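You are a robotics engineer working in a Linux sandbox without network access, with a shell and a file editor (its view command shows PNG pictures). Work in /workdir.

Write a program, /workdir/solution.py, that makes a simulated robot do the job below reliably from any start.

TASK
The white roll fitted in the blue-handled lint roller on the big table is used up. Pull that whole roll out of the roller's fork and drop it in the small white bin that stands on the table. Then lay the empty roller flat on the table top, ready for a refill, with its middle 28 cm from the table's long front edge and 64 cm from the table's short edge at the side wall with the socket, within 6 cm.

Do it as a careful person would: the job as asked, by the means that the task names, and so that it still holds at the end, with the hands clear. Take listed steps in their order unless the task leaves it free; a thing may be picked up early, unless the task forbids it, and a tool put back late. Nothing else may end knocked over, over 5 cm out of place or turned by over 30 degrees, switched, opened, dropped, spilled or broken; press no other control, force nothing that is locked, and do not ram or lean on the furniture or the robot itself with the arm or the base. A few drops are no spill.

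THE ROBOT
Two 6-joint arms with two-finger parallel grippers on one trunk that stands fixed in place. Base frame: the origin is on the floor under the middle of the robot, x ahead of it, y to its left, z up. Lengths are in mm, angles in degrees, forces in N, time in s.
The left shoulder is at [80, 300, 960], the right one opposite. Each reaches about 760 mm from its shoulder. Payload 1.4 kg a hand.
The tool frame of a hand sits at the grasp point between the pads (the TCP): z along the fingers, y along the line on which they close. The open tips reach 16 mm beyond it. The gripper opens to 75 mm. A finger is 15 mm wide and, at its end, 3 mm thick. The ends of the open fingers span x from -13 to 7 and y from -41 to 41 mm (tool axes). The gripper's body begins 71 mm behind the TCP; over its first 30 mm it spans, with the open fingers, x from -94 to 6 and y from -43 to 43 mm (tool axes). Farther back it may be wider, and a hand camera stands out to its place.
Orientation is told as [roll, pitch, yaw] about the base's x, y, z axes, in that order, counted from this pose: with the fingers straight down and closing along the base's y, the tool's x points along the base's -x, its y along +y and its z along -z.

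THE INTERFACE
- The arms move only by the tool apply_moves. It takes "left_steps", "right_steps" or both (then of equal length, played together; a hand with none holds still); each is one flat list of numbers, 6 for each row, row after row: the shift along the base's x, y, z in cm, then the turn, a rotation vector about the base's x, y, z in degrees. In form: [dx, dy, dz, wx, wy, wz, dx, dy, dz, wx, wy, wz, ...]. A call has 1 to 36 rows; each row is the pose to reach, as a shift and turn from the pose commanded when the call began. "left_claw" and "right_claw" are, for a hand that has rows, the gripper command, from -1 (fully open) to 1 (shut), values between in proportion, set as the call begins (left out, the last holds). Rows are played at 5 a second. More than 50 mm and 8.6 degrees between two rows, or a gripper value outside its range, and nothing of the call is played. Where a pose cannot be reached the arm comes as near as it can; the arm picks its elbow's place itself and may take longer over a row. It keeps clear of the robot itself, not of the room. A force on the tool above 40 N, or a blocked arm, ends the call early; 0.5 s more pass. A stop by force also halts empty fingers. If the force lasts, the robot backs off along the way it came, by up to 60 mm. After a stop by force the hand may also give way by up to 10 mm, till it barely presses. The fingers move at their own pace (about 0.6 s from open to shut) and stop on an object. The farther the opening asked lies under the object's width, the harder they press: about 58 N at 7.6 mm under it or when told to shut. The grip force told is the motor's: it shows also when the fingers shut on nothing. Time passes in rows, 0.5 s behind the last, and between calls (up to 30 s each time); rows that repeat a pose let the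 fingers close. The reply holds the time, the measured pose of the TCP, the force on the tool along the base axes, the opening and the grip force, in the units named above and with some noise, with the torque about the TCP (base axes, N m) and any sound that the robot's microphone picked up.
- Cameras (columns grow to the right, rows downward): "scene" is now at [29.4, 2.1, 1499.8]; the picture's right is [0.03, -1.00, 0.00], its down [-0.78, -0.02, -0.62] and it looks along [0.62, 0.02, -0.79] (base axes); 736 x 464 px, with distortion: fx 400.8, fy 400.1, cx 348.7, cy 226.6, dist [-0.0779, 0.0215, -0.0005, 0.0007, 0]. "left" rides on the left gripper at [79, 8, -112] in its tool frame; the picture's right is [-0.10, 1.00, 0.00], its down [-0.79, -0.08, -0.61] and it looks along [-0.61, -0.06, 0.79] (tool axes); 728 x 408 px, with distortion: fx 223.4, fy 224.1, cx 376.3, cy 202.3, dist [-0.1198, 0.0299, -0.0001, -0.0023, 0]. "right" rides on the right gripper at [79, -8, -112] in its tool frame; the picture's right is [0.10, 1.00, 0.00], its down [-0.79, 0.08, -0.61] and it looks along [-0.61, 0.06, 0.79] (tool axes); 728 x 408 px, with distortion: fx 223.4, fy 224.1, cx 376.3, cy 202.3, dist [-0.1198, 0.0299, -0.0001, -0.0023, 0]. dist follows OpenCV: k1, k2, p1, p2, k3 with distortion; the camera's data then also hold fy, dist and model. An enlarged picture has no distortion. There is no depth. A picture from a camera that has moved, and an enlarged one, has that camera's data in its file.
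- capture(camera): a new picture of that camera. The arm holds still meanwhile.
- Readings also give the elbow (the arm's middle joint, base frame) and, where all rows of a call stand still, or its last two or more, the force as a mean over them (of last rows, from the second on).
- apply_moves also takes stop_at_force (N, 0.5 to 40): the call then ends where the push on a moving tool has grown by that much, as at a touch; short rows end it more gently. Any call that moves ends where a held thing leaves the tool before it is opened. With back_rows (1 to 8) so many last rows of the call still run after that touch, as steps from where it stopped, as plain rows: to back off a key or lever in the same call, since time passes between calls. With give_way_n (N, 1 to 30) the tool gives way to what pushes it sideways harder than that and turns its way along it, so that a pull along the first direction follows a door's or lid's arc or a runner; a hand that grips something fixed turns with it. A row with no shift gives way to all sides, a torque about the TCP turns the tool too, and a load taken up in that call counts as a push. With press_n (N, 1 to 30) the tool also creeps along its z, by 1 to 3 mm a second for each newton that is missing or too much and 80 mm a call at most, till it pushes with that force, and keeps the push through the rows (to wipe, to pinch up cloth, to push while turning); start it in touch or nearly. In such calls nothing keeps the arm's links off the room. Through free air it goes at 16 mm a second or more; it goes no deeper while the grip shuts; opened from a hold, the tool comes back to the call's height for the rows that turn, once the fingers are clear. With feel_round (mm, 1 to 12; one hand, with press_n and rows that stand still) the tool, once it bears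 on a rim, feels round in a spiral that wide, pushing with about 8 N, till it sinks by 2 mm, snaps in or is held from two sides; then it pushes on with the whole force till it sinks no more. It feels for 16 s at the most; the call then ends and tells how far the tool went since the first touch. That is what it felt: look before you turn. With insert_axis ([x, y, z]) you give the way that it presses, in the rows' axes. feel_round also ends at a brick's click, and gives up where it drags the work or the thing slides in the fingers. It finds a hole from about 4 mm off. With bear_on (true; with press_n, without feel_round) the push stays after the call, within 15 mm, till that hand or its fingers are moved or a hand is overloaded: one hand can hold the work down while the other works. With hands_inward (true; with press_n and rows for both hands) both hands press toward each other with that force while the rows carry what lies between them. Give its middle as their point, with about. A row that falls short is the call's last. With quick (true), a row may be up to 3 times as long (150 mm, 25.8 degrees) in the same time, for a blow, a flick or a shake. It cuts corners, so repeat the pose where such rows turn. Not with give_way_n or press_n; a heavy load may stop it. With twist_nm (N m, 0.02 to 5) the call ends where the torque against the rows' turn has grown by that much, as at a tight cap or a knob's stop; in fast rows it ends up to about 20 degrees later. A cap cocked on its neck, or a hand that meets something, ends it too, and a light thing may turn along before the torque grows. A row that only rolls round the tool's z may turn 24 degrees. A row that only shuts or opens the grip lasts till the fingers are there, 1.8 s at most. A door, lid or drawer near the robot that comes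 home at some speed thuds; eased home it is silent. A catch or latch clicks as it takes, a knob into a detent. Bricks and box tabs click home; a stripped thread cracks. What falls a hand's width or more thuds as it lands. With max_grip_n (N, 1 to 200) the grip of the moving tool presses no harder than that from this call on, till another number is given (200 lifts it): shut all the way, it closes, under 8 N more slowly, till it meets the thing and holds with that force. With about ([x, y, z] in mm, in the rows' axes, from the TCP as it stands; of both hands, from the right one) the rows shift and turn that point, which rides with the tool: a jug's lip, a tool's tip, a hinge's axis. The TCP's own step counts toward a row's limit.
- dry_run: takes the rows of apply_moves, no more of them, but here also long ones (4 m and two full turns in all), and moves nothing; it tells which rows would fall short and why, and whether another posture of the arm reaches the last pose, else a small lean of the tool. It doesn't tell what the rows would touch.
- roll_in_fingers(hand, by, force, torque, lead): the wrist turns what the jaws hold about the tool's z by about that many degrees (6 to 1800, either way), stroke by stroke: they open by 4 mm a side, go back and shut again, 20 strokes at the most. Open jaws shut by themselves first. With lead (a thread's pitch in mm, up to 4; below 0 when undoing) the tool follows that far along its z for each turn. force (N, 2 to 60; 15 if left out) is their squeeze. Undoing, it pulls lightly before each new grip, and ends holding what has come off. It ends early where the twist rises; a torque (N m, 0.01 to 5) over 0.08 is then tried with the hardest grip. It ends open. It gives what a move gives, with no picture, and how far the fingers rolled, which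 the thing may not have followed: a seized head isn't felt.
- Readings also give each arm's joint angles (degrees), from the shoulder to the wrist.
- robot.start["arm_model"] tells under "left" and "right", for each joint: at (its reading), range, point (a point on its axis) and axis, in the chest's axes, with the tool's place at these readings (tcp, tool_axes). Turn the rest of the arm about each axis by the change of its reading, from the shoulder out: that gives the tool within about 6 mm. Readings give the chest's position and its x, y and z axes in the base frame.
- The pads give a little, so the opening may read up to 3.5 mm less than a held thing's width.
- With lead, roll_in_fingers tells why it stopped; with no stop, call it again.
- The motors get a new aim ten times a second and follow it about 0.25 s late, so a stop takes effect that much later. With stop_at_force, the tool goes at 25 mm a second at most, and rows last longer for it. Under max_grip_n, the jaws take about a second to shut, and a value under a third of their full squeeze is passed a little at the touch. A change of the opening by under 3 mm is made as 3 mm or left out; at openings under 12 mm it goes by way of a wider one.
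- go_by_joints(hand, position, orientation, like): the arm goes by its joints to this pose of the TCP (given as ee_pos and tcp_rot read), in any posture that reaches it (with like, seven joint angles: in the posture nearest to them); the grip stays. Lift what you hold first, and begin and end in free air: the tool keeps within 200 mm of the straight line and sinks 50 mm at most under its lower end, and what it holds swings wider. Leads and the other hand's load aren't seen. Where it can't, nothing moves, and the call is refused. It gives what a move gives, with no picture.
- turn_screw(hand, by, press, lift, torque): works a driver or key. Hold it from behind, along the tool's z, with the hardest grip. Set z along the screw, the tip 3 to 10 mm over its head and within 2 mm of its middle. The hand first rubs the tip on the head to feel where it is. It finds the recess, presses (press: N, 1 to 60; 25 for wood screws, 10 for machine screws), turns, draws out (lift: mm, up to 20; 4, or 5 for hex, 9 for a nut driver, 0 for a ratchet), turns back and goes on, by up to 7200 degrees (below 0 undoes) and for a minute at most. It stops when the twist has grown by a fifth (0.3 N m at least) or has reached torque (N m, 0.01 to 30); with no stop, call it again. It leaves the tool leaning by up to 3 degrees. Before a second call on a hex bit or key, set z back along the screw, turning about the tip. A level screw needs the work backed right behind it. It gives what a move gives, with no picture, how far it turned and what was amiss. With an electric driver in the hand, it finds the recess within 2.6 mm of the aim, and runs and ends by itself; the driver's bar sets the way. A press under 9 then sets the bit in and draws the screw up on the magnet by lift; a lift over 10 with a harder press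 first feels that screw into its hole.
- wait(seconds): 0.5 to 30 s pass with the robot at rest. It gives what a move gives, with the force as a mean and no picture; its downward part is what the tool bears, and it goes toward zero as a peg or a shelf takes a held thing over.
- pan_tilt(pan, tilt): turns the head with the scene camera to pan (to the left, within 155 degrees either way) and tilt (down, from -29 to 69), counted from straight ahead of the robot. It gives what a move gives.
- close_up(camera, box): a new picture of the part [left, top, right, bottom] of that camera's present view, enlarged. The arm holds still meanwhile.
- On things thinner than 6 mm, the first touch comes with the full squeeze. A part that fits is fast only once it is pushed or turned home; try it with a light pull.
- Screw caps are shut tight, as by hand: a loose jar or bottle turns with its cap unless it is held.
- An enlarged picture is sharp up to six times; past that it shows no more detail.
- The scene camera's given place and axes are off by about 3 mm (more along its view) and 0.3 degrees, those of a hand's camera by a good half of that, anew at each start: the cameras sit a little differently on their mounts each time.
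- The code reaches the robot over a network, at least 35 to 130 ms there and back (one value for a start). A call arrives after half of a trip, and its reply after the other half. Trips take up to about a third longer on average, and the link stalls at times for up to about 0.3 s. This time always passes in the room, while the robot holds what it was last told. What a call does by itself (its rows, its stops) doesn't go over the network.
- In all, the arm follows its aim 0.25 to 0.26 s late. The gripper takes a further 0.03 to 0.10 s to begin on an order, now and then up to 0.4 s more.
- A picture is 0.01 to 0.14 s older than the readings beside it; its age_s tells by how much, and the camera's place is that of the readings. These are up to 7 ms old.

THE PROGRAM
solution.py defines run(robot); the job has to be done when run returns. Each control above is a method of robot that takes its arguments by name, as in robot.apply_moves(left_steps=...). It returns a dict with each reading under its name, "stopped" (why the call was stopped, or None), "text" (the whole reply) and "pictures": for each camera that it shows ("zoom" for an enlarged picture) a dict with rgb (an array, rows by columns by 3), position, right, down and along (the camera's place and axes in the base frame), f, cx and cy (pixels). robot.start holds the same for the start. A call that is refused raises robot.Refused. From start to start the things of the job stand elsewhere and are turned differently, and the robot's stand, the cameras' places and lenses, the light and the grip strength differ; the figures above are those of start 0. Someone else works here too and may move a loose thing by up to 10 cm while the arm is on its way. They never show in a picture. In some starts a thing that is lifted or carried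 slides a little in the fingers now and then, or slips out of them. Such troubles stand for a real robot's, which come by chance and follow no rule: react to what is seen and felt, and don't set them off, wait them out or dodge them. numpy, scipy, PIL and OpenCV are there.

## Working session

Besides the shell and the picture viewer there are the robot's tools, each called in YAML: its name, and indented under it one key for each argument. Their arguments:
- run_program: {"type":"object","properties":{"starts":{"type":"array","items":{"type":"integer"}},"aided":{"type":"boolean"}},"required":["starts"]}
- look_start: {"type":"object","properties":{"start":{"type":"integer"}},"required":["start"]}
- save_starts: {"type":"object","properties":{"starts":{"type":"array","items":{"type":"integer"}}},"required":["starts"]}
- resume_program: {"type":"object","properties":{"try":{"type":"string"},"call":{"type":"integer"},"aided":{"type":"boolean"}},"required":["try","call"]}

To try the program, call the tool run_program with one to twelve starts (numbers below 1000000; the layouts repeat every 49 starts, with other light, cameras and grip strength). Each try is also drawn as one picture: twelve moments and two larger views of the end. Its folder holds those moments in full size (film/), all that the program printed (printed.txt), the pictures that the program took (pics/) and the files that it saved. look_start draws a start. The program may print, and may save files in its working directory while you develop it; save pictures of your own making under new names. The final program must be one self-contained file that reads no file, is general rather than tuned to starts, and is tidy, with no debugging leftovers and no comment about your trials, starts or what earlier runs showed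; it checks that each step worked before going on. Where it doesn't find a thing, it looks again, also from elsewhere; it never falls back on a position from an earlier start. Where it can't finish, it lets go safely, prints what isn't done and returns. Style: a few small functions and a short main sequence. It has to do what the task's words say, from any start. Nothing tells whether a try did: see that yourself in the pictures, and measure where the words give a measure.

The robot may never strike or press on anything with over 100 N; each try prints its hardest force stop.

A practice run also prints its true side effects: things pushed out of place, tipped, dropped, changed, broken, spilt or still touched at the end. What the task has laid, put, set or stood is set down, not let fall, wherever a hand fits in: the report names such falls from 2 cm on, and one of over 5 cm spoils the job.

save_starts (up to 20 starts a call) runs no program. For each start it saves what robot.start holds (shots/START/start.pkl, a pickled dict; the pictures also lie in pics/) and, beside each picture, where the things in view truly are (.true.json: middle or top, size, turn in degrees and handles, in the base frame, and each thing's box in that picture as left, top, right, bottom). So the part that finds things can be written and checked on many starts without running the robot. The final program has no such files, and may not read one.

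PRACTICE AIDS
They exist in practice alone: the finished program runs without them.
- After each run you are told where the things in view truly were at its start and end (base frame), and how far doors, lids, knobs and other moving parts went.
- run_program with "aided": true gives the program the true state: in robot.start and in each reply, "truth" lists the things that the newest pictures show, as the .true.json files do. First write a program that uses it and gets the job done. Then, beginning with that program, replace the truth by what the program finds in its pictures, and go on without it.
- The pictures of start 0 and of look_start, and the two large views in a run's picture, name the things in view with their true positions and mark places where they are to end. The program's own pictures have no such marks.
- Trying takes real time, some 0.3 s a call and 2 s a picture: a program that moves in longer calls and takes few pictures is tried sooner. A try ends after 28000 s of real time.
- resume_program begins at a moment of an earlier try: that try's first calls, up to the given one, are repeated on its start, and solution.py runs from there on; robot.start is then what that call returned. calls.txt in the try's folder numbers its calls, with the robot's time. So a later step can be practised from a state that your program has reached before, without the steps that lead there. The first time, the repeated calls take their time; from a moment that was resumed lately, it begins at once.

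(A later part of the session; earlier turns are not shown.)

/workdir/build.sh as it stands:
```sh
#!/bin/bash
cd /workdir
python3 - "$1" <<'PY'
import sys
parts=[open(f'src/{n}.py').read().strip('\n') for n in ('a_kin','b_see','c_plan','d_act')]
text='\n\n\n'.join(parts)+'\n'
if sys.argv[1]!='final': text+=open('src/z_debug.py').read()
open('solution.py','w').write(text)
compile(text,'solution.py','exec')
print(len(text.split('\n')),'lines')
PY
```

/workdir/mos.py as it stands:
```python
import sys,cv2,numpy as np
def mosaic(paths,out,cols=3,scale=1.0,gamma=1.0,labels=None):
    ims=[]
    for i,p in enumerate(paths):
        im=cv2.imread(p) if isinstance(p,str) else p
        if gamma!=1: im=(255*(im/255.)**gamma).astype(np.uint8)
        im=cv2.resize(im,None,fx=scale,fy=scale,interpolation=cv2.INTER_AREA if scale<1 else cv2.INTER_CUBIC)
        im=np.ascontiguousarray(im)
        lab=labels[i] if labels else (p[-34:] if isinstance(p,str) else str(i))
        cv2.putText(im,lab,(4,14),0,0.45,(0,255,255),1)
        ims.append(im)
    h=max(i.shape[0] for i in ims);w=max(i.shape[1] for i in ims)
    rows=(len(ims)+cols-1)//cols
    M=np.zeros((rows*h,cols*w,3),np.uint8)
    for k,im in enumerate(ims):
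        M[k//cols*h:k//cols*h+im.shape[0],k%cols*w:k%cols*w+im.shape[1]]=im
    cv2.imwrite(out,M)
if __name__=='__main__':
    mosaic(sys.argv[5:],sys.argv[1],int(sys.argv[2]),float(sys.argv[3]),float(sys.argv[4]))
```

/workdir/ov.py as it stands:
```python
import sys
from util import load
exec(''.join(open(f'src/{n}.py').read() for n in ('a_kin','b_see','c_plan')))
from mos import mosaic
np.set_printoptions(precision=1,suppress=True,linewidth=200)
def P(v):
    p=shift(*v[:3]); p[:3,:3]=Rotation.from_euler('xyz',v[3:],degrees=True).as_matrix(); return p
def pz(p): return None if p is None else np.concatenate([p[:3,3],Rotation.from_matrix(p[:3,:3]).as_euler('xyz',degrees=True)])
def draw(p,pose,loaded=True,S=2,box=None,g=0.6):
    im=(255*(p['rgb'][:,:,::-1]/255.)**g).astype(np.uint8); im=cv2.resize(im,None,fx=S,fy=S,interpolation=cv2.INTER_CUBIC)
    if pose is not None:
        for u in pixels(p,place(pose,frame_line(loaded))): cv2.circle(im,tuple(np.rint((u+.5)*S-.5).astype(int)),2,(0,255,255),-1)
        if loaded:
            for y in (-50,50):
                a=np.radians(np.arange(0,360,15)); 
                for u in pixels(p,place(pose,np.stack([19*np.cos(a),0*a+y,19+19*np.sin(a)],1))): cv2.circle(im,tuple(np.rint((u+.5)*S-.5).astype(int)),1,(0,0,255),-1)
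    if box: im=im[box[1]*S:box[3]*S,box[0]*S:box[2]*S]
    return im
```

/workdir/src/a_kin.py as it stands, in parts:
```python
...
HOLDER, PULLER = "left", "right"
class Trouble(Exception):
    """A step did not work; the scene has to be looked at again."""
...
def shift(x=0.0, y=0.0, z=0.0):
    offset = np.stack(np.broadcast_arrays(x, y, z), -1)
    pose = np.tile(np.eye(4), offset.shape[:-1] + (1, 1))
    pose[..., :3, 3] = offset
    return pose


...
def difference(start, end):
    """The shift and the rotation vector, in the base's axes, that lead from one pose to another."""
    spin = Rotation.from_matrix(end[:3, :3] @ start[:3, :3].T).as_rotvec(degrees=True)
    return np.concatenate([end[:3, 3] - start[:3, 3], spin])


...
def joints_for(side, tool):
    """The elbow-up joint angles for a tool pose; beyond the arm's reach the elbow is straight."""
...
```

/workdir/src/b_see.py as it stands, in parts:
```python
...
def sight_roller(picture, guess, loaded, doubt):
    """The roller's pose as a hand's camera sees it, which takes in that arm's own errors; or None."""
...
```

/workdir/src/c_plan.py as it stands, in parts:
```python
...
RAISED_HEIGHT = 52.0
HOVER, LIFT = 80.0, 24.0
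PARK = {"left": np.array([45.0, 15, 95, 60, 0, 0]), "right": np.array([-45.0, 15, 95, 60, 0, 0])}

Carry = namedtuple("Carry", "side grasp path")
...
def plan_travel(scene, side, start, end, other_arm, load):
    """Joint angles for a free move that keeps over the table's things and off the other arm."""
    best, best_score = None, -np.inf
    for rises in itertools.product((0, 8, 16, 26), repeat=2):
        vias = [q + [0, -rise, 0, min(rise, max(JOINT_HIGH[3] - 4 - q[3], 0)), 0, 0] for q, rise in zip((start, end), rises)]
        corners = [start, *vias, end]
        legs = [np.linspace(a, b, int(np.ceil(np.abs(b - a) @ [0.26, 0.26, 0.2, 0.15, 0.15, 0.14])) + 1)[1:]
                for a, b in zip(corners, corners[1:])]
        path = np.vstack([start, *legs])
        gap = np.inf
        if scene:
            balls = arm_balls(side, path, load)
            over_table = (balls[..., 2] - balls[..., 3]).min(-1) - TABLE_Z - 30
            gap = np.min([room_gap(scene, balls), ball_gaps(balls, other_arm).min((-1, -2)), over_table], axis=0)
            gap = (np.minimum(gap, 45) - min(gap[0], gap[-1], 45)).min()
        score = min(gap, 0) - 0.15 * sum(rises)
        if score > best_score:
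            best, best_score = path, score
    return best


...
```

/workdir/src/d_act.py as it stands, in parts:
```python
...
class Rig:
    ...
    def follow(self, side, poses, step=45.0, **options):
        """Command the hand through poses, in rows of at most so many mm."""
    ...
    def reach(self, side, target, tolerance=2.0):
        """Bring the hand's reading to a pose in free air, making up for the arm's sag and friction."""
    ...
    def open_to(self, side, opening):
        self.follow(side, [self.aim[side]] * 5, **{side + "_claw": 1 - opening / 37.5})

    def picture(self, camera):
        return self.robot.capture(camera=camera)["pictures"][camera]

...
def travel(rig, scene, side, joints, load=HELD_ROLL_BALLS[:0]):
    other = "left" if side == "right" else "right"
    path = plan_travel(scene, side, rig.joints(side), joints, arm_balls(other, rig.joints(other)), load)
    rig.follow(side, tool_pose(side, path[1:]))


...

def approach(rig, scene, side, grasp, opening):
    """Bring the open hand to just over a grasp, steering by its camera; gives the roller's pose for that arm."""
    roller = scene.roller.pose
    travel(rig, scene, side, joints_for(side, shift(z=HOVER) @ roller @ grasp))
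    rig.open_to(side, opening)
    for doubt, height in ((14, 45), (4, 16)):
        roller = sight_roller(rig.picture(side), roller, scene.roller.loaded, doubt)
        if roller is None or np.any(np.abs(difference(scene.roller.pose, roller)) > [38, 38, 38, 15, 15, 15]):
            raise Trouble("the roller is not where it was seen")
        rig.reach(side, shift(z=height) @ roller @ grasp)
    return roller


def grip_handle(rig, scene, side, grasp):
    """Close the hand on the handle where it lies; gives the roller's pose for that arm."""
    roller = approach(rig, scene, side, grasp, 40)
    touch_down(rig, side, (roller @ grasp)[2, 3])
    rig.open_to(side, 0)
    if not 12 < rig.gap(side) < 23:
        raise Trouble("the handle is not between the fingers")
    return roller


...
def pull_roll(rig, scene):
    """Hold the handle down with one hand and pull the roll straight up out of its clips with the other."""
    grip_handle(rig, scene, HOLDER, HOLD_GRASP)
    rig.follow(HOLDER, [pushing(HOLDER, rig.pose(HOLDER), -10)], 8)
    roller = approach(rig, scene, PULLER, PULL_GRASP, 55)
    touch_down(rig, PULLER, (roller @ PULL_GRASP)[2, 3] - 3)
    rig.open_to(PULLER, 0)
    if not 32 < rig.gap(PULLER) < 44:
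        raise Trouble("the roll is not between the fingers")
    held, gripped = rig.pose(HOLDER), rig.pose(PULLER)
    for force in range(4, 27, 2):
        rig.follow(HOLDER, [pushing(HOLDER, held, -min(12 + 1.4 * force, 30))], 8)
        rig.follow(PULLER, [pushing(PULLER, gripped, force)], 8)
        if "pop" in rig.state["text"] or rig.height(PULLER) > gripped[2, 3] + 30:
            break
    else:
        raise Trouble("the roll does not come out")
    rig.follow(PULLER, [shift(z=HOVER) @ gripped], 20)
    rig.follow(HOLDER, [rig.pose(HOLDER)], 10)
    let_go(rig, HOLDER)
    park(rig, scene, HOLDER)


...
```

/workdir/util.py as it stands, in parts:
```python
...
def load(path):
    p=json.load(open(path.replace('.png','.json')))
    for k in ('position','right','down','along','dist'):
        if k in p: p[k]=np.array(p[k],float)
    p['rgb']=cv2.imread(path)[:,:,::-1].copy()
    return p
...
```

run_program:
  starts: [0]
  aided: true

```text
start 0: the program ran to its end; ended at 97 s after 62 calls; force stops 1, the hardest at 40 N; side effects: blue roller is still touched; picture: runs/015_start0/film.png
truly, at the start (base frame, mm): blue lint roller middle [562.0, 169.0, 774.0], turned 60.0 degrees; table bin middle [547.0, -147.0, 820.0], turned 25.0 degrees; clothes care table top [547.0, 371.0, 760.0], turned -45.0 degrees; blue roller drum middle [497.0, 206.0, 779.0], turned to 0.0 degrees (shut 0.0, open 360.0); blue roller's outer sheet middle [679.0, 240.0, 780.0], its own corners [[664.0, 289.0, 807.0], [717.0, 207.0, 807.0], [687.0, 187.0, 802.0], [634.0, 269.0, 802.0]], 48% lying open; wrapped refill drum middle [788.0, 329.0, 779.0], turned to 0.0 degrees (shut 0.0, open 360.0); wrapped refill roll middle [788.0, 329.0, 779.0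], turned -30.0 degrees; refill wrapper middle [788.0, 329.0, 780.0], its own corners [[745.0, 351.0, 799.0], [830.0, 302.0, 799.0], [829.0, 301.0, 799.0], [744.0, 350.0, 799.0]], 37% lying open; polo shirt middle [394.0, 719.0, 762.0], its own corners (two of the hem, then the upper outer ends) [[6.0, 684.0, 762.0], [358.0, 331.0, 762.0], [774.0, 558.0, 761.0], [233.0, 1100.0, 761.0]], the middle of its top edge [615.0, 940.0, 762.0], 100% lying open
truly, at the end (base frame, mm): blue lint roller middle [422.0, 177.0, 774.0], turned 160.0 degrees; blue roller's fitted roll middle [397.0, 107.0, 780.0], turned 160.0 degrees; table bin middle [547.0, -147.0, 820.0], turned 25.0 degrees; clothes care table top [547.0, 371.0, 760.0], turned -45.0 degrees; blue roller drum middle [397.0, 107.0, 780.0], turned to 0.5 degrees (shut 0.0, open 360.0); blue roller's outer sheet middle [679.0, 240.0, 780.0], its own corners [[664.0, 289.0, 807.0], [717.0, 207.0, 807.0], [687.0, 187.0, 802.0], [634.0, 269.0, 802.0]], 48% lying open; refill wrapper middle [788.0, 329.0, 780.0], its own corners [[745.0, 351.0, 799.0], [830.0, 302.0, 799.0], [829.0, 301.0, 799.0], [744.0, 350.0, 799.0]], 37% lying open; wrapped refill drum middle [788.0, 329.0, 779.0], turned to 0.0 degrees (shut 0.0, open 360.0); short table runner middle [850.0, 94.0, 763.0], its own corners [[601.0, -7.0, 763.0], [740.0, -147.0, 763.0], [1091.0, 194.0, 764.0], [952.0, 334.0, 763.0]], 100% lying open
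truly, parts that move: blue roller drum turns from 0 (shut) to 360 (open) degrees: 0 at the start, -0.1 to 0.6 on the way, 0.5 at the end; wrapped refill drum turns from 0 (shut) to 360 (open) degrees: 0 at the start, 0 to 0 on the way, 0 at the end; fabric spray pump slides from 0 (shut) to 5 (open) mm: -0 at the start, -0 to -0 on the way, -0 at the end; top care table drawer slides from 0 (shut) to 359 (open) mm: 0 at the start, 0 to 0 on the way, 0 at the end
]))
    ~~~~~~~~~~^^^^^^^^^^^^^^^^^^^^^^^^^^^^^^^^^
  File "solution.py", line 587, in follow
    raise Trouble(f"the {side} arm was stopped: {self.state['stopped']}")
<run_path>.Trouble: the right arm was stopped: stopped in row 3 (right hand): the force on the tool passed its limit at 40 N (the readings are from after the stop) (hand on the other arm); the commanded pose is now the measured one
```

```bash
cd /workdir && grep -v "^      T" runs/015_start0/log.txt | cut -c1-200 | awk '/>> pull_roll/{f=1} f' | head -40; ls runs/015_start0/film
```

```text
>> pull_roll []
>> grip_handle ['left']
>> approach ['left']
  #41 63.1 l 18 [  91.3 -115.2  -38.9   -9.    -3.2  -66.8] -> [387.4 424.8 905.4] [ -8.7 -10.9 -20. ] F [-4.4 -2.  -1. ] gap 35.5  
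  #42 67.3 l 18 [  52.  -165.8  -35.6  -13.1  -12.3  -62.7] -> [441.  259.9 870.4] [ -7.2 -27.6 -83.7] F [2.  0.2 0.2] gap 35.5  
  #43 69.4 l 7 [ -1.3 -76.7 -11.5  -7.7  -5.5 -22.5] -> [439.4 183.9 859. ] [  -0.1  -34.5 -110. ] F [-3.5 -0.5  0.7] gap 35.5  
  #44 71.2 l 5 [0. 0. 0. 0. 0. 0.] -> [439.4 183.8 858.7] [   0.   -34.5 -110.4] F [-3.4  0.9  0.4] gap 39.6  
  #45 -1.0 capture {'camera': 'left'}
<< sight_roller [389.2 105.7 761.3   4.6   0.4  71. ] 0.0s
  #46 72.2 l 2 [-23.7  -5.4 -35.9   0.7   4.7   1.4] -> [419.3 179.3 825.3] [  -4.6  -35.3 -106.6] F [ 4.1 -0.7  0.5] gap 39.6  
  #47 73.0 l 1 [-2.9 -0.7 -2.   0.2  0.7  0.2] -> [416.7 178.3 822.6] [  -5.6  -35.5 -105.6] F [-0.4  0.8  1.5] gap 39.6  
  #48 -1.0 capture {'camera': 'left'}
<< sight_roller [391.  106.5 760.6   4.4   0.7  71.5] 0.0s
  #49 74.1 l 2 [  0.1   1.2 -29.9  -0.1  -0.1   0.3] -> [417.  178.  793.7] [  -5.7  -35.5 -105.6] F [-0.4  0.3  1.2] gap 39.6  
<< approach [391.  106.5 760.6   4.4   0.7  71.5] 0.1s
  #50 74.9 l 1 [ 0.  0. -4.  0.  0.  0.] -> [417.4 178.1 789.6] [  -5.7  -35.5 -105.5] F [0.4 1.  1.6] gap 39.6  
  #51 75.7 l 1 [ 0.  0. -4.  0.  0.  0.] -> [416.5 178.  785. ] [  -5.7  -35.5 -105.5] F [0.2 0.6 0.6] gap 39.6  
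  #52 76.5 l 1 [ 0.  0. -4.  0.  0.  0.] -> [416.3 178.1 781.4] [  -6.   -35.5 -105.3] F [1.9 0.2 0.4] gap 39.6  
  #53 77.3 l 1 [ 0.  0. -4.  0.  0.  0.] -> [417.5 177.8 778.1] [  -5.7  -35.5 -105.5] F [0.8 0.  2.5] gap 39.6  
  #54 78.0 l 1 [ 0.  0. -4.  0.  0.  0.] -> [418.4 177.8 776.5] [  -5.6  -35.5 -105.6] F [4.4 2.  3.1] gap 39.6  
  #55 78.8 l 1 [ 0.  0. -4.  0.  0.  0.] -> [418.4 177.5 776.2] [  -5.6  -35.5 -105.6] F [-0.9  1.1  6.1] gap 39.6  
  #56 79.6 l 1 [ 0.  0. 10.  0.  0.  0.] -> [417.2 177.8 776.9] [  -5.9  -35.5 -105.4] F [ 1.  -0.2 -1. ] gap 39.6  
<< touch_down -0.5 0.0s
  #57 81.4 l 5 [0. 0. 0. 0. 0. 0.] -> [418.6 177.6 776.8] [  -5.4  -35.5 -105.7] F [ 3.  -0.9  0.6] gap 17.9  
<< grip_handle [391.  106.5 760.6   4.4   0.7  71.5] 0.2s
  #58 82.8 l 4 [ -3.   12.4 -22.    3.6   0.2  -1.1] -> [419.7 178.4 775.6] [  -5.2  -35.1 -105.9] F [-1.2  0.2  8.9] gap 17.9  
>> approach ['right']
  #59 87.0 r 18 [152.9 156.2   0.3   4.9  -3.7   9. ] -> [ 449.3 -383.7  945.4] [  6.  -10.  -37.2] F [-8.   2.1 -2.2] gap 75.0  
  #60 91.2 r 18 [ 41.9 240.6  -3.9   6.9  -0.3   8.9] -> [ 493.2 -143.7  941.9] [ 12.4  -6.4 -29. ] F [-8.1 -2.  -2.4] gap 75.0  
  #61 95.5 r 18 [-92.8 237.1 -24.9   5.9   3.9   8.7] -> [401.4  93.8 917.5] [ 16.3  -0.4 -20.7] F [-9.4 -8.  -2.6] gap 75.0  
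  #62 96.6 r 3 [ 12.5  11.5 -49.    0.   -0.   -0. ] -> [407.9  98.9 899.6] [ 16.6  -0.4 -20.7] F [-2.1 -2.2 -1. ] gap 75.0 stopped in row 3 (right hand): the force on the tool passed its limit at 40 
!! approach Trouble('the right arm was stopped: stopped in row 3 (right hand): the force on the tool passed its limit at 40 N (the readings are from after the stop) (hand on the other arm); the comman
!! pull_roll Trouble('the right arm was stopped: stopped in row 3 (right hand): the force on the tool passed its limit at 40 N (the readings are from after the stop) (hand on the other arm); the comma
Traceback (most recent call last):
  File "solution.py", line 821, in run
    _run(_Spy(robot))
    ~~~~^^^^^^^^^^^^^
  File "solution.py", line 759, in run
    pull_roll(rig, scene)
    ~~~~~~~~~^^^^^^^^^^^^
00_0s.png
01_9s.png
02_15s.png
03_26s.png
04_38s.png
05_43s.png
06_56s.png
07_58s.png
08_69s.png
09_81s.png
10_87s.png
11_97s.png
```

View /workdir/runs/015_start0/film.png

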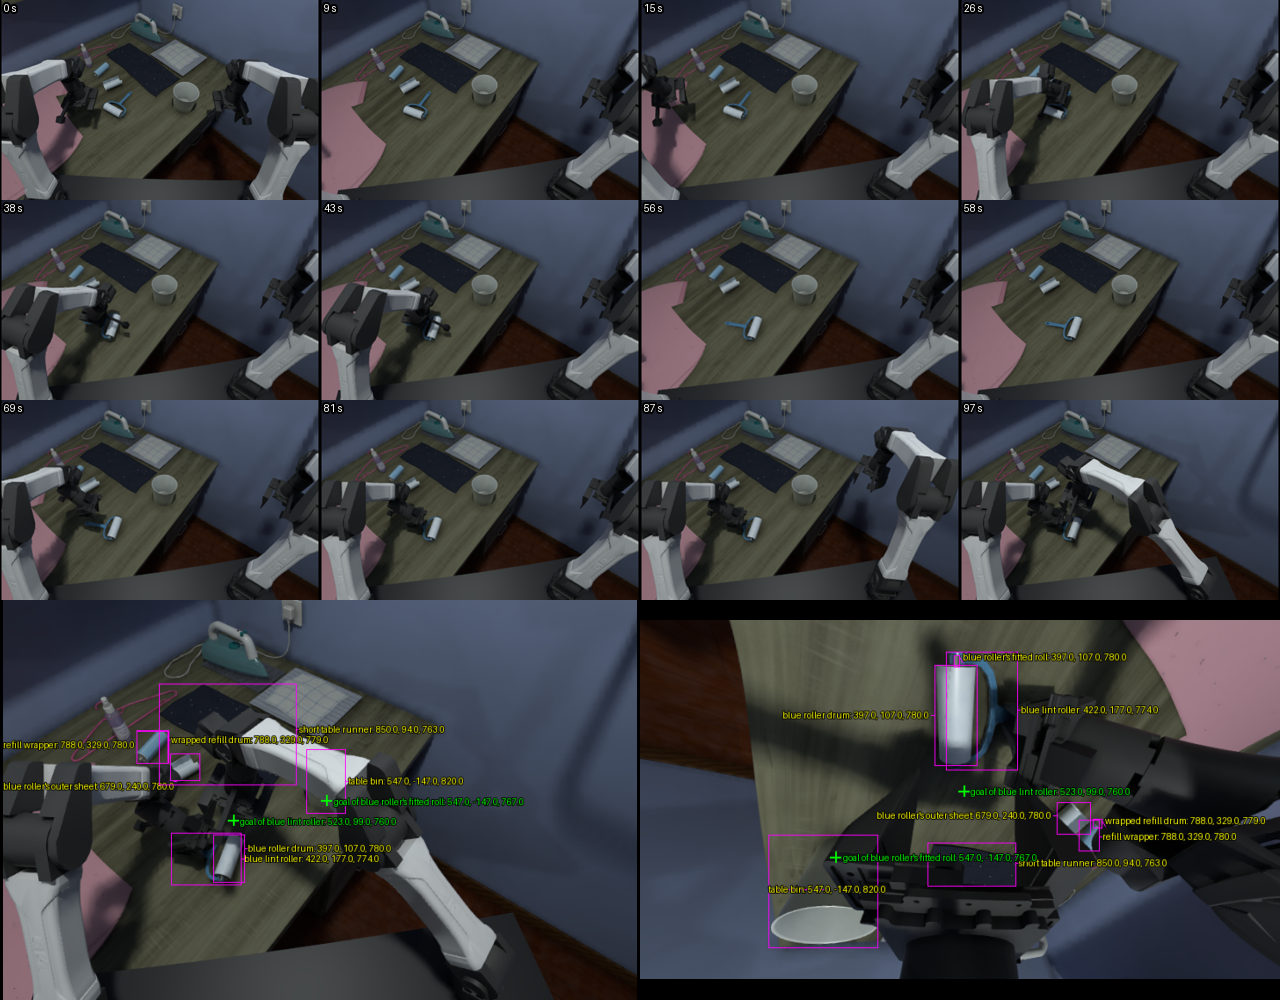

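```bash
cd /workdir && python3 - <<'EOF'
s=open('src/c_plan.py').read()
s=s.replace('''        legs = [np.linspace(a, b, int(np.ceil(np.abs(b - a) @ [0.26, 0.26, 0.2, 0.15, 0.15, 0.14])) + 1)[1:]
''','''        legs = [np.linspace(a, b, int(np.ceil(np.max(np.abs(b - a) / JOINT_STEP))) + 1)[1:]
''')
s=s.replace('''HOVER, LIFT = 80.0, 24.0
''','''HOVER, LIFT = 80.0, 24.0
JOINT_STEP = np.array([3.5, 3.5, 4.0, 5.5, 5.5, 5.5])
''')
open('src/c_plan.py','w').write(s)
s=open('src/d_act.py').read()
a=s.index('def approach'); b=s.index('def grip_handle')
s=s[:a]+'''def approach(rig, scene, side, grasp, opening, slant=0.0):
    """Bring the open hand to just over a grasp, steering by its camera; gives the roller's pose for that arm."""
    roller = scene.roller.pose
    rig.open_to(side, opening)
    travel(rig, scene, side, joints_for(side, roller @ shift(slant * HOVER, 0, HOVER) @ grasp))
    for doubt, height, back in ((14, 45, 40), (4, 16, 3)):
        roller = sight_roller(rig.picture(side), roller, scene.roller.loaded, doubt)
        if roller is None or np.any(np.abs(difference(scene.roller.pose, roller)) > [38, 38, 38, 15, 15, 15]):
            raise Trouble("the roller is not where it was seen")
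        rig.reach(side, roller @ shift(slant * back, 0, height) @ grasp)
    return roller


'''+s[b:]
s=s.replace("PULL_GRASP, 55)","PULL_GRASP, 56, slant=-0.5)")
s=s.replace("rig.follow(PULLER, [shift(z=HOVER) @ gripped], 20)","rig.follow(PULLER, [roller @ shift(-45, 0, HOVER) @ np.linalg.inv(roller) @ gripped], 20)")
open('src/d_act.py','w').write(s)
EOF
./build.sh dev
```

```text
825 lines
```

run_program:
  starts: [0]
  aided: true

```text
start 0: the program ran to its end; ended at 187 s after 145 calls; force stops 0; side effects: none; picture: runs/016_start0/film.png
truly, at the start (base frame, mm): blue lint roller middle [562.0, 169.0, 774.0], turned 60.0 degrees; table bin middle [547.0, -147.0, 820.0], turned 25.0 degrees; clothes care table top [547.0, 371.0, 760.0], turned -45.0 degrees; blue roller drum middle [497.0, 206.0, 779.0], turned to 0.0 degrees (shut 0.0, open 360.0); blue roller's outer sheet middle [679.0, 240.0, 780.0], its own corners [[664.0, 289.0, 807.0], [717.0, 207.0, 807.0], [687.0, 187.0, 802.0], [634.0, 269.0, 802.0]], 48% lying open; wrapped refill roll middle [788.0, 329.0, 779.0], turned -30.0 degrees; wrapped refill drum middle [788.0, 329.0, 779.0], turned to 0.0 degrees (shut 0.0, open 360.0); refill wrapper middle [788.0, 329.0, 780.0], its own corners [[745.0, 351.0, 799.0], [830.0, 302.0, 799.0], [829.0, 301.0, 799.0], [744.0, 350.0, 799.0]], 37% lying open; polo shirt middle [394.0, 719.0, 762.0], its own corners (two of the hem, then the upper outer ends) [[6.0, 684.0, 762.0], [358.0, 331.0, 762.0], [774.0, 558.0, 761.0], [233.0, 1100.0, 761.0]], the middle of its top edge [615.0, 940.0, 762.0], 100% lying open
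truly, at the end (base frame, mm): blue lint roller middle [519.0, 97.0, 768.0], turned 170.0 degrees; table bin middle [548.0, -147.0, 820.0], turned 24.0 degrees; clothes care table top [547.0, 371.0, 760.0], turned -45.0 degrees; polo shirt middle [394.0, 719.0, 762.0], its own corners (two of the hem, then the upper outer ends) [[6.0, 684.0, 762.0], [358.0, 331.0, 762.0], [774.0, 558.0, 761.0], [233.0, 1100.0, 761.0]], the middle of its top edge [615.0, 940.0, 762.0], 100% lying open
truly, parts that move: blue roller drum turns from 0 (shut) to 360 (open) degrees: 0 at the start, -85.4 to 17.1 on the way, -84.3 at the end; wrapped refill drum turns from 0 (shut) to 360 (open) degrees: 0 at the start, 0 to 0 on the way, 0 at the end; fabric spray pump slides from 0 (shut) to 5 (open) mm: -0 at the start, -0 to -0 on the way, -0 at the end; top care table drawer slides from 0 (shut) to 359 (open) mm: 0 at the start, 0 to 0 on the way, 0 at the end
```

```bash
cd /workdir && grep -v "^      T" runs/016_start0/log.txt | cut -c1-170 | awk '/>> approach \[.right/{f=1} f' | grep -v " 1 \[ 0.  0. -4. " | head -78; ls runs/016_start0/pics | grep png | tr '\n' ' '
```

```text
>> approach ['right']
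  #61 76.7 r 5 [0. 0. 0. 0. 0. 0.] -> [ 298.  -538.6  941.3] [ -0.1  -9.6 -45. ] F [ 0.8 -1.2 -0.7] gap 55.9  
  #62 80.9 r 18 [169.  406.7 -10.5  13.2  -3.7  19.4] -> [ 466.9 -134.   935.5] [ 13.   -5.8 -27.4] F [ 1.3 -0.5  0.5] gap 55.9  
  #63 83.6 r 10 [-63.3 202.5 -67.    4.9   3.6   7.9] -> [405.1  68.6 869.1] [ 16.   -0.4 -19.6] F [-9.6 -7.  -1.7] gap 55.9  
  #64 -1.0 capture {'camera': 'right'}
<< sight_roller [401.9 122.3 764.7  -1.4  -1.   71.4] 0.1s
  #65 84.8 r 2 [-12.3  32.3 -34.1   0.6  -1.3   1. ] -> [391.3 102.3 835.7] [ 17.1  -0.8 -18.5] F [-8.  -8.   0.5] gap 55.9  
  #66 85.6 r 1 [ 1.2 -1.2 -0.6 -0.2 -0.5 -0.1] -> [393.5 102.9 834.8] [ 17.3  -1.5 -18.5] F [-4.1 -3.8  0.4] gap 55.9  
  #67 86.5 r 1 [-0.6 -1.6  0.1 -0.2  0.1 -0.1] -> [393.2 101.3 832.9] [ 17.   -1.5 -18.8] F [-4.6 -4.3 -0.3] gap 55.9  
  #68 87.3 r 1 [-0.3 -0.4  1.6  0.   0.   0.1] -> [393.4  99.5 831.9] [ 16.9  -1.3 -18.9] F [ 1.2  1.8 -1.4] gap 55.9  
  #69 -1.0 capture {'camera': 'right'}
<< sight_roller [402.2 123.5 764.   -1.5  -0.7  72.5] 0.0s
  #70 88.4 r 2 [  6.6  20.5 -26.3  -0.2  -0.2   1.4] -> [398.9 113.2 821.2] [ 16.6  -1.3 -17.6] F [ -9.3 -12.    3.6] gap 55.8  
  #71 89.2 r 1 [  1.1   6.8 -15.6   0.1  -0.3   0.1] -> [398.6 113.5 818.6] [ 15.5  -0.8 -17.1] F [ -9.3 -13.9   8.1] gap 55.3  ['heard: pop']
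  #72 90.0 r 1 [  1.4   6.5 -13.    1.   -1.1  -0.4] -> [399.1 115.1 817.7] [ 16.   -0.6 -16.9] F [ 2.6 -6.9 12.1] gap 55.1  
  #73 90.8 r 1 [  0.9   4.9 -12.1   0.4  -1.1  -0.6] -> [399.8 116.7 816.4] [ 16.8  -0.9 -16.9] F [  0.8 -11.1  16.5] gap 54.7  
<< approach [402.2 123.5 764.   -1.5  -0.7  72.5] 0.2s
  #79 95.5 r 1 [ 0.  0. 10.  0.  0.  0.] -> [401.5 119.5 812.9] [ 18.2  -0.4 -16.1] F [ -5.  -16.   18.7] gap 54.7  
<< touch_down 26.4 0.0s
  #80 97.2 r 5 [0. 0. 0. 0. 0. 0.] -> [405.7 125.  798.7] [ 18.2  -1.7 -17.2] F [-0.4 -7.  14.6] gap 37.9  
  #81 98.6 l 4 [ -3.8  15.9 -18.8   3.    0.8   0.4] -> [424.9 189.7 774.7] [  -5.4  -34.8 -103.2] F [-0.1  0.5 17.3] gap 17.7  
  #82 101.0 r 9 [ 9.6 -2.2 63.7  3.4  0.4  1. ] -> [406.7 123.6 806. ] [ 18.4  -1.5 -17.2] F [-4.  -4.1 -2.2] gap 37.9  
  #83 101.8 l 1 [-2.7  3.1 -6.2  0.9  0.4 -0.3] -> [424.6 189.3 774.6] [  -5.4  -34.8 -103.3] F [-0.8  0.1 19.9] gap 17.7  
  #84 102.8 r 2 [ 2.8  5.4 10.7  1.7 -0.7  0.1] -> [407.2 123.8 807.4] [ 18.6  -1.4 -17.3] F [ 0.4 -0.7 -2.3] gap 37.9  
  #85 103.6 l 1 [-2.8  3.1 -6.1  0.9  0.4 -0.3] -> [424.5 189.4 774.4] [  -5.5  -34.8 -103.2] F [-2.2  0.3 23.6] gap 17.7  
  #86 104.5 r 2 [ 2.6  5.2 11.   1.7 -0.8  0.1] -> [408.  126.5 811.7] [ 19.4  -1.3 -17.3] F [-1.5 -4.  -4.6] gap 37.9  
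  #87 105.3 l 1 [-2.9  3.1 -6.   0.9  0.4 -0.3] -> [424.1 189.4 774.3] [  -5.6  -34.8 -103.3] F [-0.4 -0.1 25.2] gap 17.7  
  #88 106.3 r 2 [ 2.5  5.  11.2  1.7 -0.8  0.1] -> [407.9 126.2 814.5] [ 19.3  -1.3 -17.2] F [-0.1 -0.6 -5.8] gap 37.9  
  #89 107.1 l 1 [-3.   3.1 -5.9  0.9  0.4 -0.3] -> [423.  189.7 773.4] [  -5.8  -34.9 -103.1] F [-2.2  1.6 27.3] gap 17.7  
  #90 108.1 r 2 [ 2.3  4.8 11.3  1.7 -0.8  0.2] -> [408.2 126.5 815.4] [ 19.5  -1.3 -17.3] F [-1.5 -3.1 -6.3] gap 37.9  
  #91 108.9 l 1 [-1.3  1.3 -2.5  0.4  0.2 -0.1] -> [422.6 189.8 772.1] [  -6.1  -35.  -103. ] F [-2.7  2.3 27.8] gap 17.7  
  #92 110.1 r 2 [ 2.1  4.6 11.5  1.7 -0.8  0.2] -> [410.1 130.1 832.6] [ 21.4  -1.6 -16.9] F [-3.7 -6.  -4.1] gap 37.9  
  #93 111.7 r 5 [-34.2 -79.5   2.8 -11.7   5.2  -0.8] -> [387.6  82.8 869.1] [ 17.3  -1.  -17.2] F [ 0.3  0.4 -2.3] gap 37.9  
  #94 113.8 l 8 [ 25.8 -30.8  64.1 -10.3  -3.3   3. ] -> [424.5 188.4 776.3] [  -5.4  -36.1 -102.9] F [-1.9  0.1  2.4] gap 17.7  
>> let_go ['left']
  #95 115.6 l 5 [0. 0. 0. 0. 0. 0.] -> [426.9 187.7 776.5] [  -4.6  -36.1 -103.4] F [ 2.2 -0.2  1.5] gap 35.5  
  #96 117.0 l 4 [ 0.  0. 80.  0.  0.  0.] -> [419.5 188.9 846.3] [  -6.9  -36.2 -102. ] F [ 3.4 -0.2 -1.6] gap 35.7  
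<< let_go None 0.0s
  #97 121.2 l 18 [-23.6 194.3  39.1  18.9  14.2  65.4] -> [399.5 382.1 887.8] [-13.1 -13.7 -34.1] F [ 3.2  0.5 -0.4] gap 35.7  
  #98 125.4 l 18 [-88.3 141.7  47.   11.9   5.5  72.6] -> [311.3 523.9 934.7] [-1.5 -8.5 36.2] F [ 0.3  0.4 -0.2] gap 35.7  
  #99 126.4 l 2 [-12.2  12.9   5.    1.4  -0.1   8.3] -> [299.2 536.3 939.3] [-0.2 -9.1 44.3] F [ 1.3  0.5 -1. ] gap 35.7  
<< pull_roll None 0.5s
>> bin_roll ['right']
  #100 -1.0 capture {'camera': 'scene'}
<< plan_drop ([ 555.6 -148.3  907.8 -180.    75.  -160. ], [ 555.6 -148.3  977.8 -180.    75.  -160. ]) 0.0s
  #101 130.4 r 17 [ 165.8 -230.1   99.7  -13.6  -73.3   19.8] -> [ 553.4 -148.1  977. ] [  1.7 -74.3  18.3] F [-2.5 -0.2  1.1] gap 37.9  
  #102 -1.0 capture {'camera': 'scene'}
  #103 -1.0 capture {'camera': 'right'}
  #104 131.8 r 3 [  2.2  -0.2 -69.2  -0.2  -0.8   0.1] -> [ 557.3 -146.9  910.3] [  0.7 -75.5  19.2] F [0.6 0.2 3. ] gap 37.9  
  #105 -1.0 capture {'camera': 'scene'}
  #106 133.7 r 5 [0. 0. 0. 0. 0. 0.] -> [ 557.3 -147.1  910.3] [ -0.5 -75.4  20.4] F [-0.3 -0.4  1.6] gap 69.9  
  #107 134.8 r 3 [ 0.  0. 70.  0.  0.  0.] -> [ 556.6 -147.9  970.7] [ -0.4 -75.   20.3] F [ 1.5  0.5 -3. ] gap 69.9  
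<< bin_roll None 0.1s
>> look []
  #108 139.0 r 18 [-259.3 -390.1  -35.4   15.3   67.3  -57.7] -> [ 298.5 -537.1  940.1] [  0.   -9.7 -44.5] F [ 0.5 -0.7 -1.6] gap 69.9  
  #109 140.1 pan_tilt {'pan': -8, 'tilt': 53}
  #110 -1.0 capture {'camera': 'scene'}
<< find_bin [ 562. -146.] 0.0s
<< spot_roller [419.1 117.5 760.    0.    0.   75. ] 1.2s
  #111 -1.0 close_up {'camera': 'scene', 'box': [130, 235, 321, 355]}
<< holds_roll False 0.0s
<< look Scene(rol [418.  118.5 760.   -0.   -0.   72.3] loaded False mid [440.2 188. ] bin [ 562. -146.] goal [537.1  97.2]) 1.5s
<< plan_to_goal Carry(left grasp [ 76.   -0.   17.4 180.   30.   -0. ] to mid [537.1  97.2] hd 80 n 9) 0.4s
>> carry []
>> grip_handle ['left']
>> approach ['left']
  #112 143.8 l 5 [0. 0. 0. 0. 0. 0.] -> [298.6 537.2 939.5] [-0.2 -9.3 44.6] F [ 2.4  0.9 -0.7] gap 39.8  
  #113 148.0 l 18 [ 101.  -130.8  -42.    -7.7   -3.6  -74. ] -> [396.9 409.5 902.7] [ -7.3 -11.8 -27.4] F [-6.1 -1.1 -1.2] gap 39.8  
  #114 152.3 l 18 [  43.2 -192.4  -40.   -12.8  -12.6  -69.2] -> [440.8 217.5 862.3] [ -2.4 -27.8 -98.8] F [-7.7  0.4 -0.6] gap 39.8  
  #115 153.3 l 2 [ -1.7 -24.5  -3.9  -2.1  -1.5  -7.3] -> [439.6 193.6 859.5] [  -0.1  -29.7 -107.4] F [-2.4 -0.1  1.1] gap 39.8  
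  #116 -1.0 capture {'camera': 'left'}
<< sight_roller [395.  117.1 754.7   4.3  -3.9  73.4] 0.0s
  #117 154.4 l 2 [-19.7  -9.3 -37.6   4.7   3.    1. ] -> [423.6 181.8 825.2] [  -3.8  -26.8 -105. ] F [1.  0.4 2.1] gap 39.8  
  #118 155.2 l 1 [-3.   2.  -2.6  0.8  0.5  0.3] -> [420.3 183.  822. ] [  -4.5  -26.  -104.4] F [-1.1  0.3  1.3] gap 39.8  
  #119 -1.0 capture {'camera': 'left'}
<< sight_roller [396.9 118.6 753.8   4.6  -3.1  74.2] 0.0s
  #120 156.3 l 2 [ -0.7   6.3 -30.9  -0.7   0.8   0.9] -> [419.4 189.2 791.2] [  -5.3  -26.3 -103.2] F [-0.9 -1.2  2. ] gap 39.8  
<< approach [396.9 118.6 753.8   4.6  -3.1  74.2] 0.2s
000_left.png 000_right.png 000_scene.png 005_scene.png 006_zoom.png 010_left.png 015_left.png 048_scene.png 049_zoom.png 056_left.png 059_left.png 076_right.png 082_right.png 119_scene.png 121_scene.png 122_right.png 124_scene.png 130_scene.png 131_zoom.png 137_left.png 140_left.png 169_scene.png 170_zoom.png 
```

```bash
cd /workdir && grep -v "^      T" runs/016_start0/log.txt | cut -c1-170 | awk '/>> pull_roll/{f=1} f' | sed -n '5,26p' | grep -v " 1 \[ 0.  0. -4. "; grep "#7[4-8]" runs/016_start0/log.txt | cut -c1-170; grep -A4 "#69" runs/016_start0/log.txt; ls runs/016_start0/film; python3 - <<'EOF'
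exec(open('ov.py').read())
d='runs/016_start0/pics/'
L=[('076_right',[401.9,122.3,764.7,-1.4,-1,71.4]),('082_right',[402.2,123.5,764,-1.5,-.7,72.5])]
mosaic([draw(load(d+n+'.png'),P(v),box=(200,0,600,408)) for n,v in L],'v/a.png',2)
EOF
```

```text
  #44 58.0 l 18 [ 102.5 -132.5  -42.9   -9.7   -4.5  -75.1] -> [399.6 408.1 902.3] [ -9.5 -12.6 -28.1] F [-4.2 -1.7 -0.5] gap 39.8  
  #45 62.2 l 18 [  44.6 -197.9  -39.6  -16.4  -15.2  -68.8] -> [445.4 210.6 862.4] [  -3.   -32.6 -100.5] F [-1.2 -0.3 -0.8] gap 39.8  
  #46 63.2 l 2 [ -1.8 -25.2  -3.6  -2.6  -1.8  -7.1] -> [443.  185.8 858.9] [  -0.2  -34.7 -109.1] F [-7.9  0.4 -1. ] gap 39.8  
  #47 -1.0 capture {'camera': 'left'}
<< sight_roller [394.2 106.8 761.4   4.2   0.7  72. ] 0.1s
  #48 64.3 l 2 [-20.4  -6.3 -36.6   0.3   4.2   1.2] -> [426.  179.  825.6] [  -4.2  -35.3 -105.9] F [-0.2  0.1  1.3] gap 39.8  
  #49 65.1 l 1 [-2.7  0.4 -2.6 -0.1  0.7  0.2] -> [423.2 179.3 821.2] [  -5.2  -35.5 -105. ] F [-1.1  0.1  0.7] gap 39.8  
  #50 -1.0 capture {'camera': 'left'}
<< sight_roller [395.7 107.5 760.4   4.6   0.5  72.4] 0.1s
  #51 66.2 l 2 [ -1.5   1.3 -28.4   0.3   0.3   0.4] -> [422.3 179.4 794.1] [  -5.3  -35.5 -104.6] F [0.1 0.7 2.4] gap 39.8  
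<< approach [395.7 107.5 760.4   4.6   0.5  72.4] 0.2s
  #58 71.7 l 1 [ 0.  0. 10.  0.  0.  0.] -> [421.7 179.7 776.6] [  -5.4  -35.5 -104.5] F [-0.3 -0.3  0.9] gap 39.8  
<< touch_down -0.7 0.0s
  #59 73.5 l 5 [0. 0. 0. 0. 0. 0.] -> [421.1 180.  777.2] [  -5.7  -35.6 -104.3] F [-2.1 -0.7  0.1] gap 17.7  
<< grip_handle [395.7 107.5 760.4   4.6   0.5  72.4] 0.2s
  #60 74.9 l 4 [ -5.9  12.4 -22.    3.8   0.6  -0.8] -> [421.9 181.  775.9] [  -5.4  -35.2 -104.6] F [-2.5 -0.3  9.8] gap 17.7  
  #74 91.5 r 1 [ 0.  0. -4.  0.  0.  0.] -> [400.1 117.3 815.8] [ 17.2  -0.9 -16.7] F [ -2.4 -12.4  18.3] gap 54.7  
  #75 92.3 r 1 [ 0.  0. -4.  0.  0.  0.] -> [400.6 117.9 815.8] [ 17.4  -0.9 -16.6] F [ -2.7 -12.6  19.9] gap 54.7  
  #76 93.1 r 1 [ 0.  0. -4.  0.  0.  0.] -> [400.8 118.6 815. ] [ 17.6  -0.9 -16.6] F [ -6.1 -16.   19.3] gap 54.7  
  #77 93.9 r 1 [ 0.  0. -4.  0.  0.  0.] -> [401.2 119.3 814.6] [ 17.9  -0.8 -16.4] F [ -7.4 -16.9  20.6] gap 54.7  
  #78 94.7 r 1 [ 0.  0. -4.  0.  0.  0.] -> [401.6 119.8 813. ] [ 18.2  -0.5 -16.1] F [ -5.  -15.7  22.1] gap 54.7  
  #69 -1.0 capture {'camera': 'right'}
      T blue lint roller [424.0, 179.0, 774.0] 161.0 0
      T blue roller's fitted roll [400.0, 109.0, 779.0] 161.0 0
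      T table bin [547.0, -147.0, 820.0] 25.0 0
      T blue roller drum [400.0, 109.0, 779.0] None None
00_0s.png
01_15s.png
02_35s.png
03_51s.png
04_69s.png
05_87s.png
06_103s.png
07_125s.png
08_132s.png
09_148s.png
10_176s.png
11_187s.png
```

View /workdir/v/a.png

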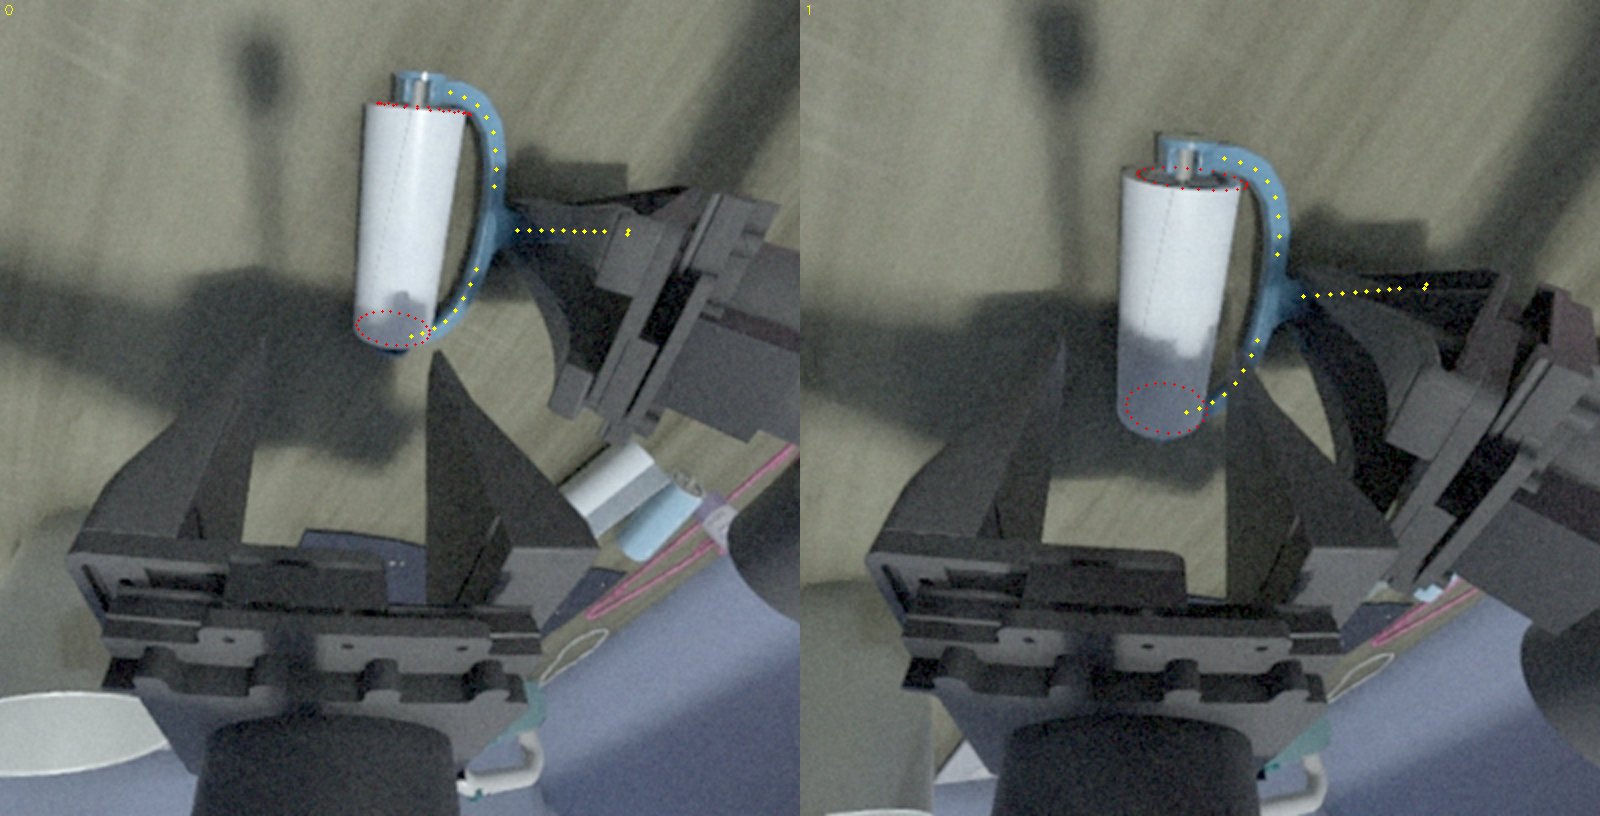

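```bash
cd /workdir && python3 mos.py v/a.png 2 1 0.6 runs/016_start0/pics/{119_scene,121_scene,122_right,124_scene,130_scene,170_zoom}.png
```

```text
(no output)
```

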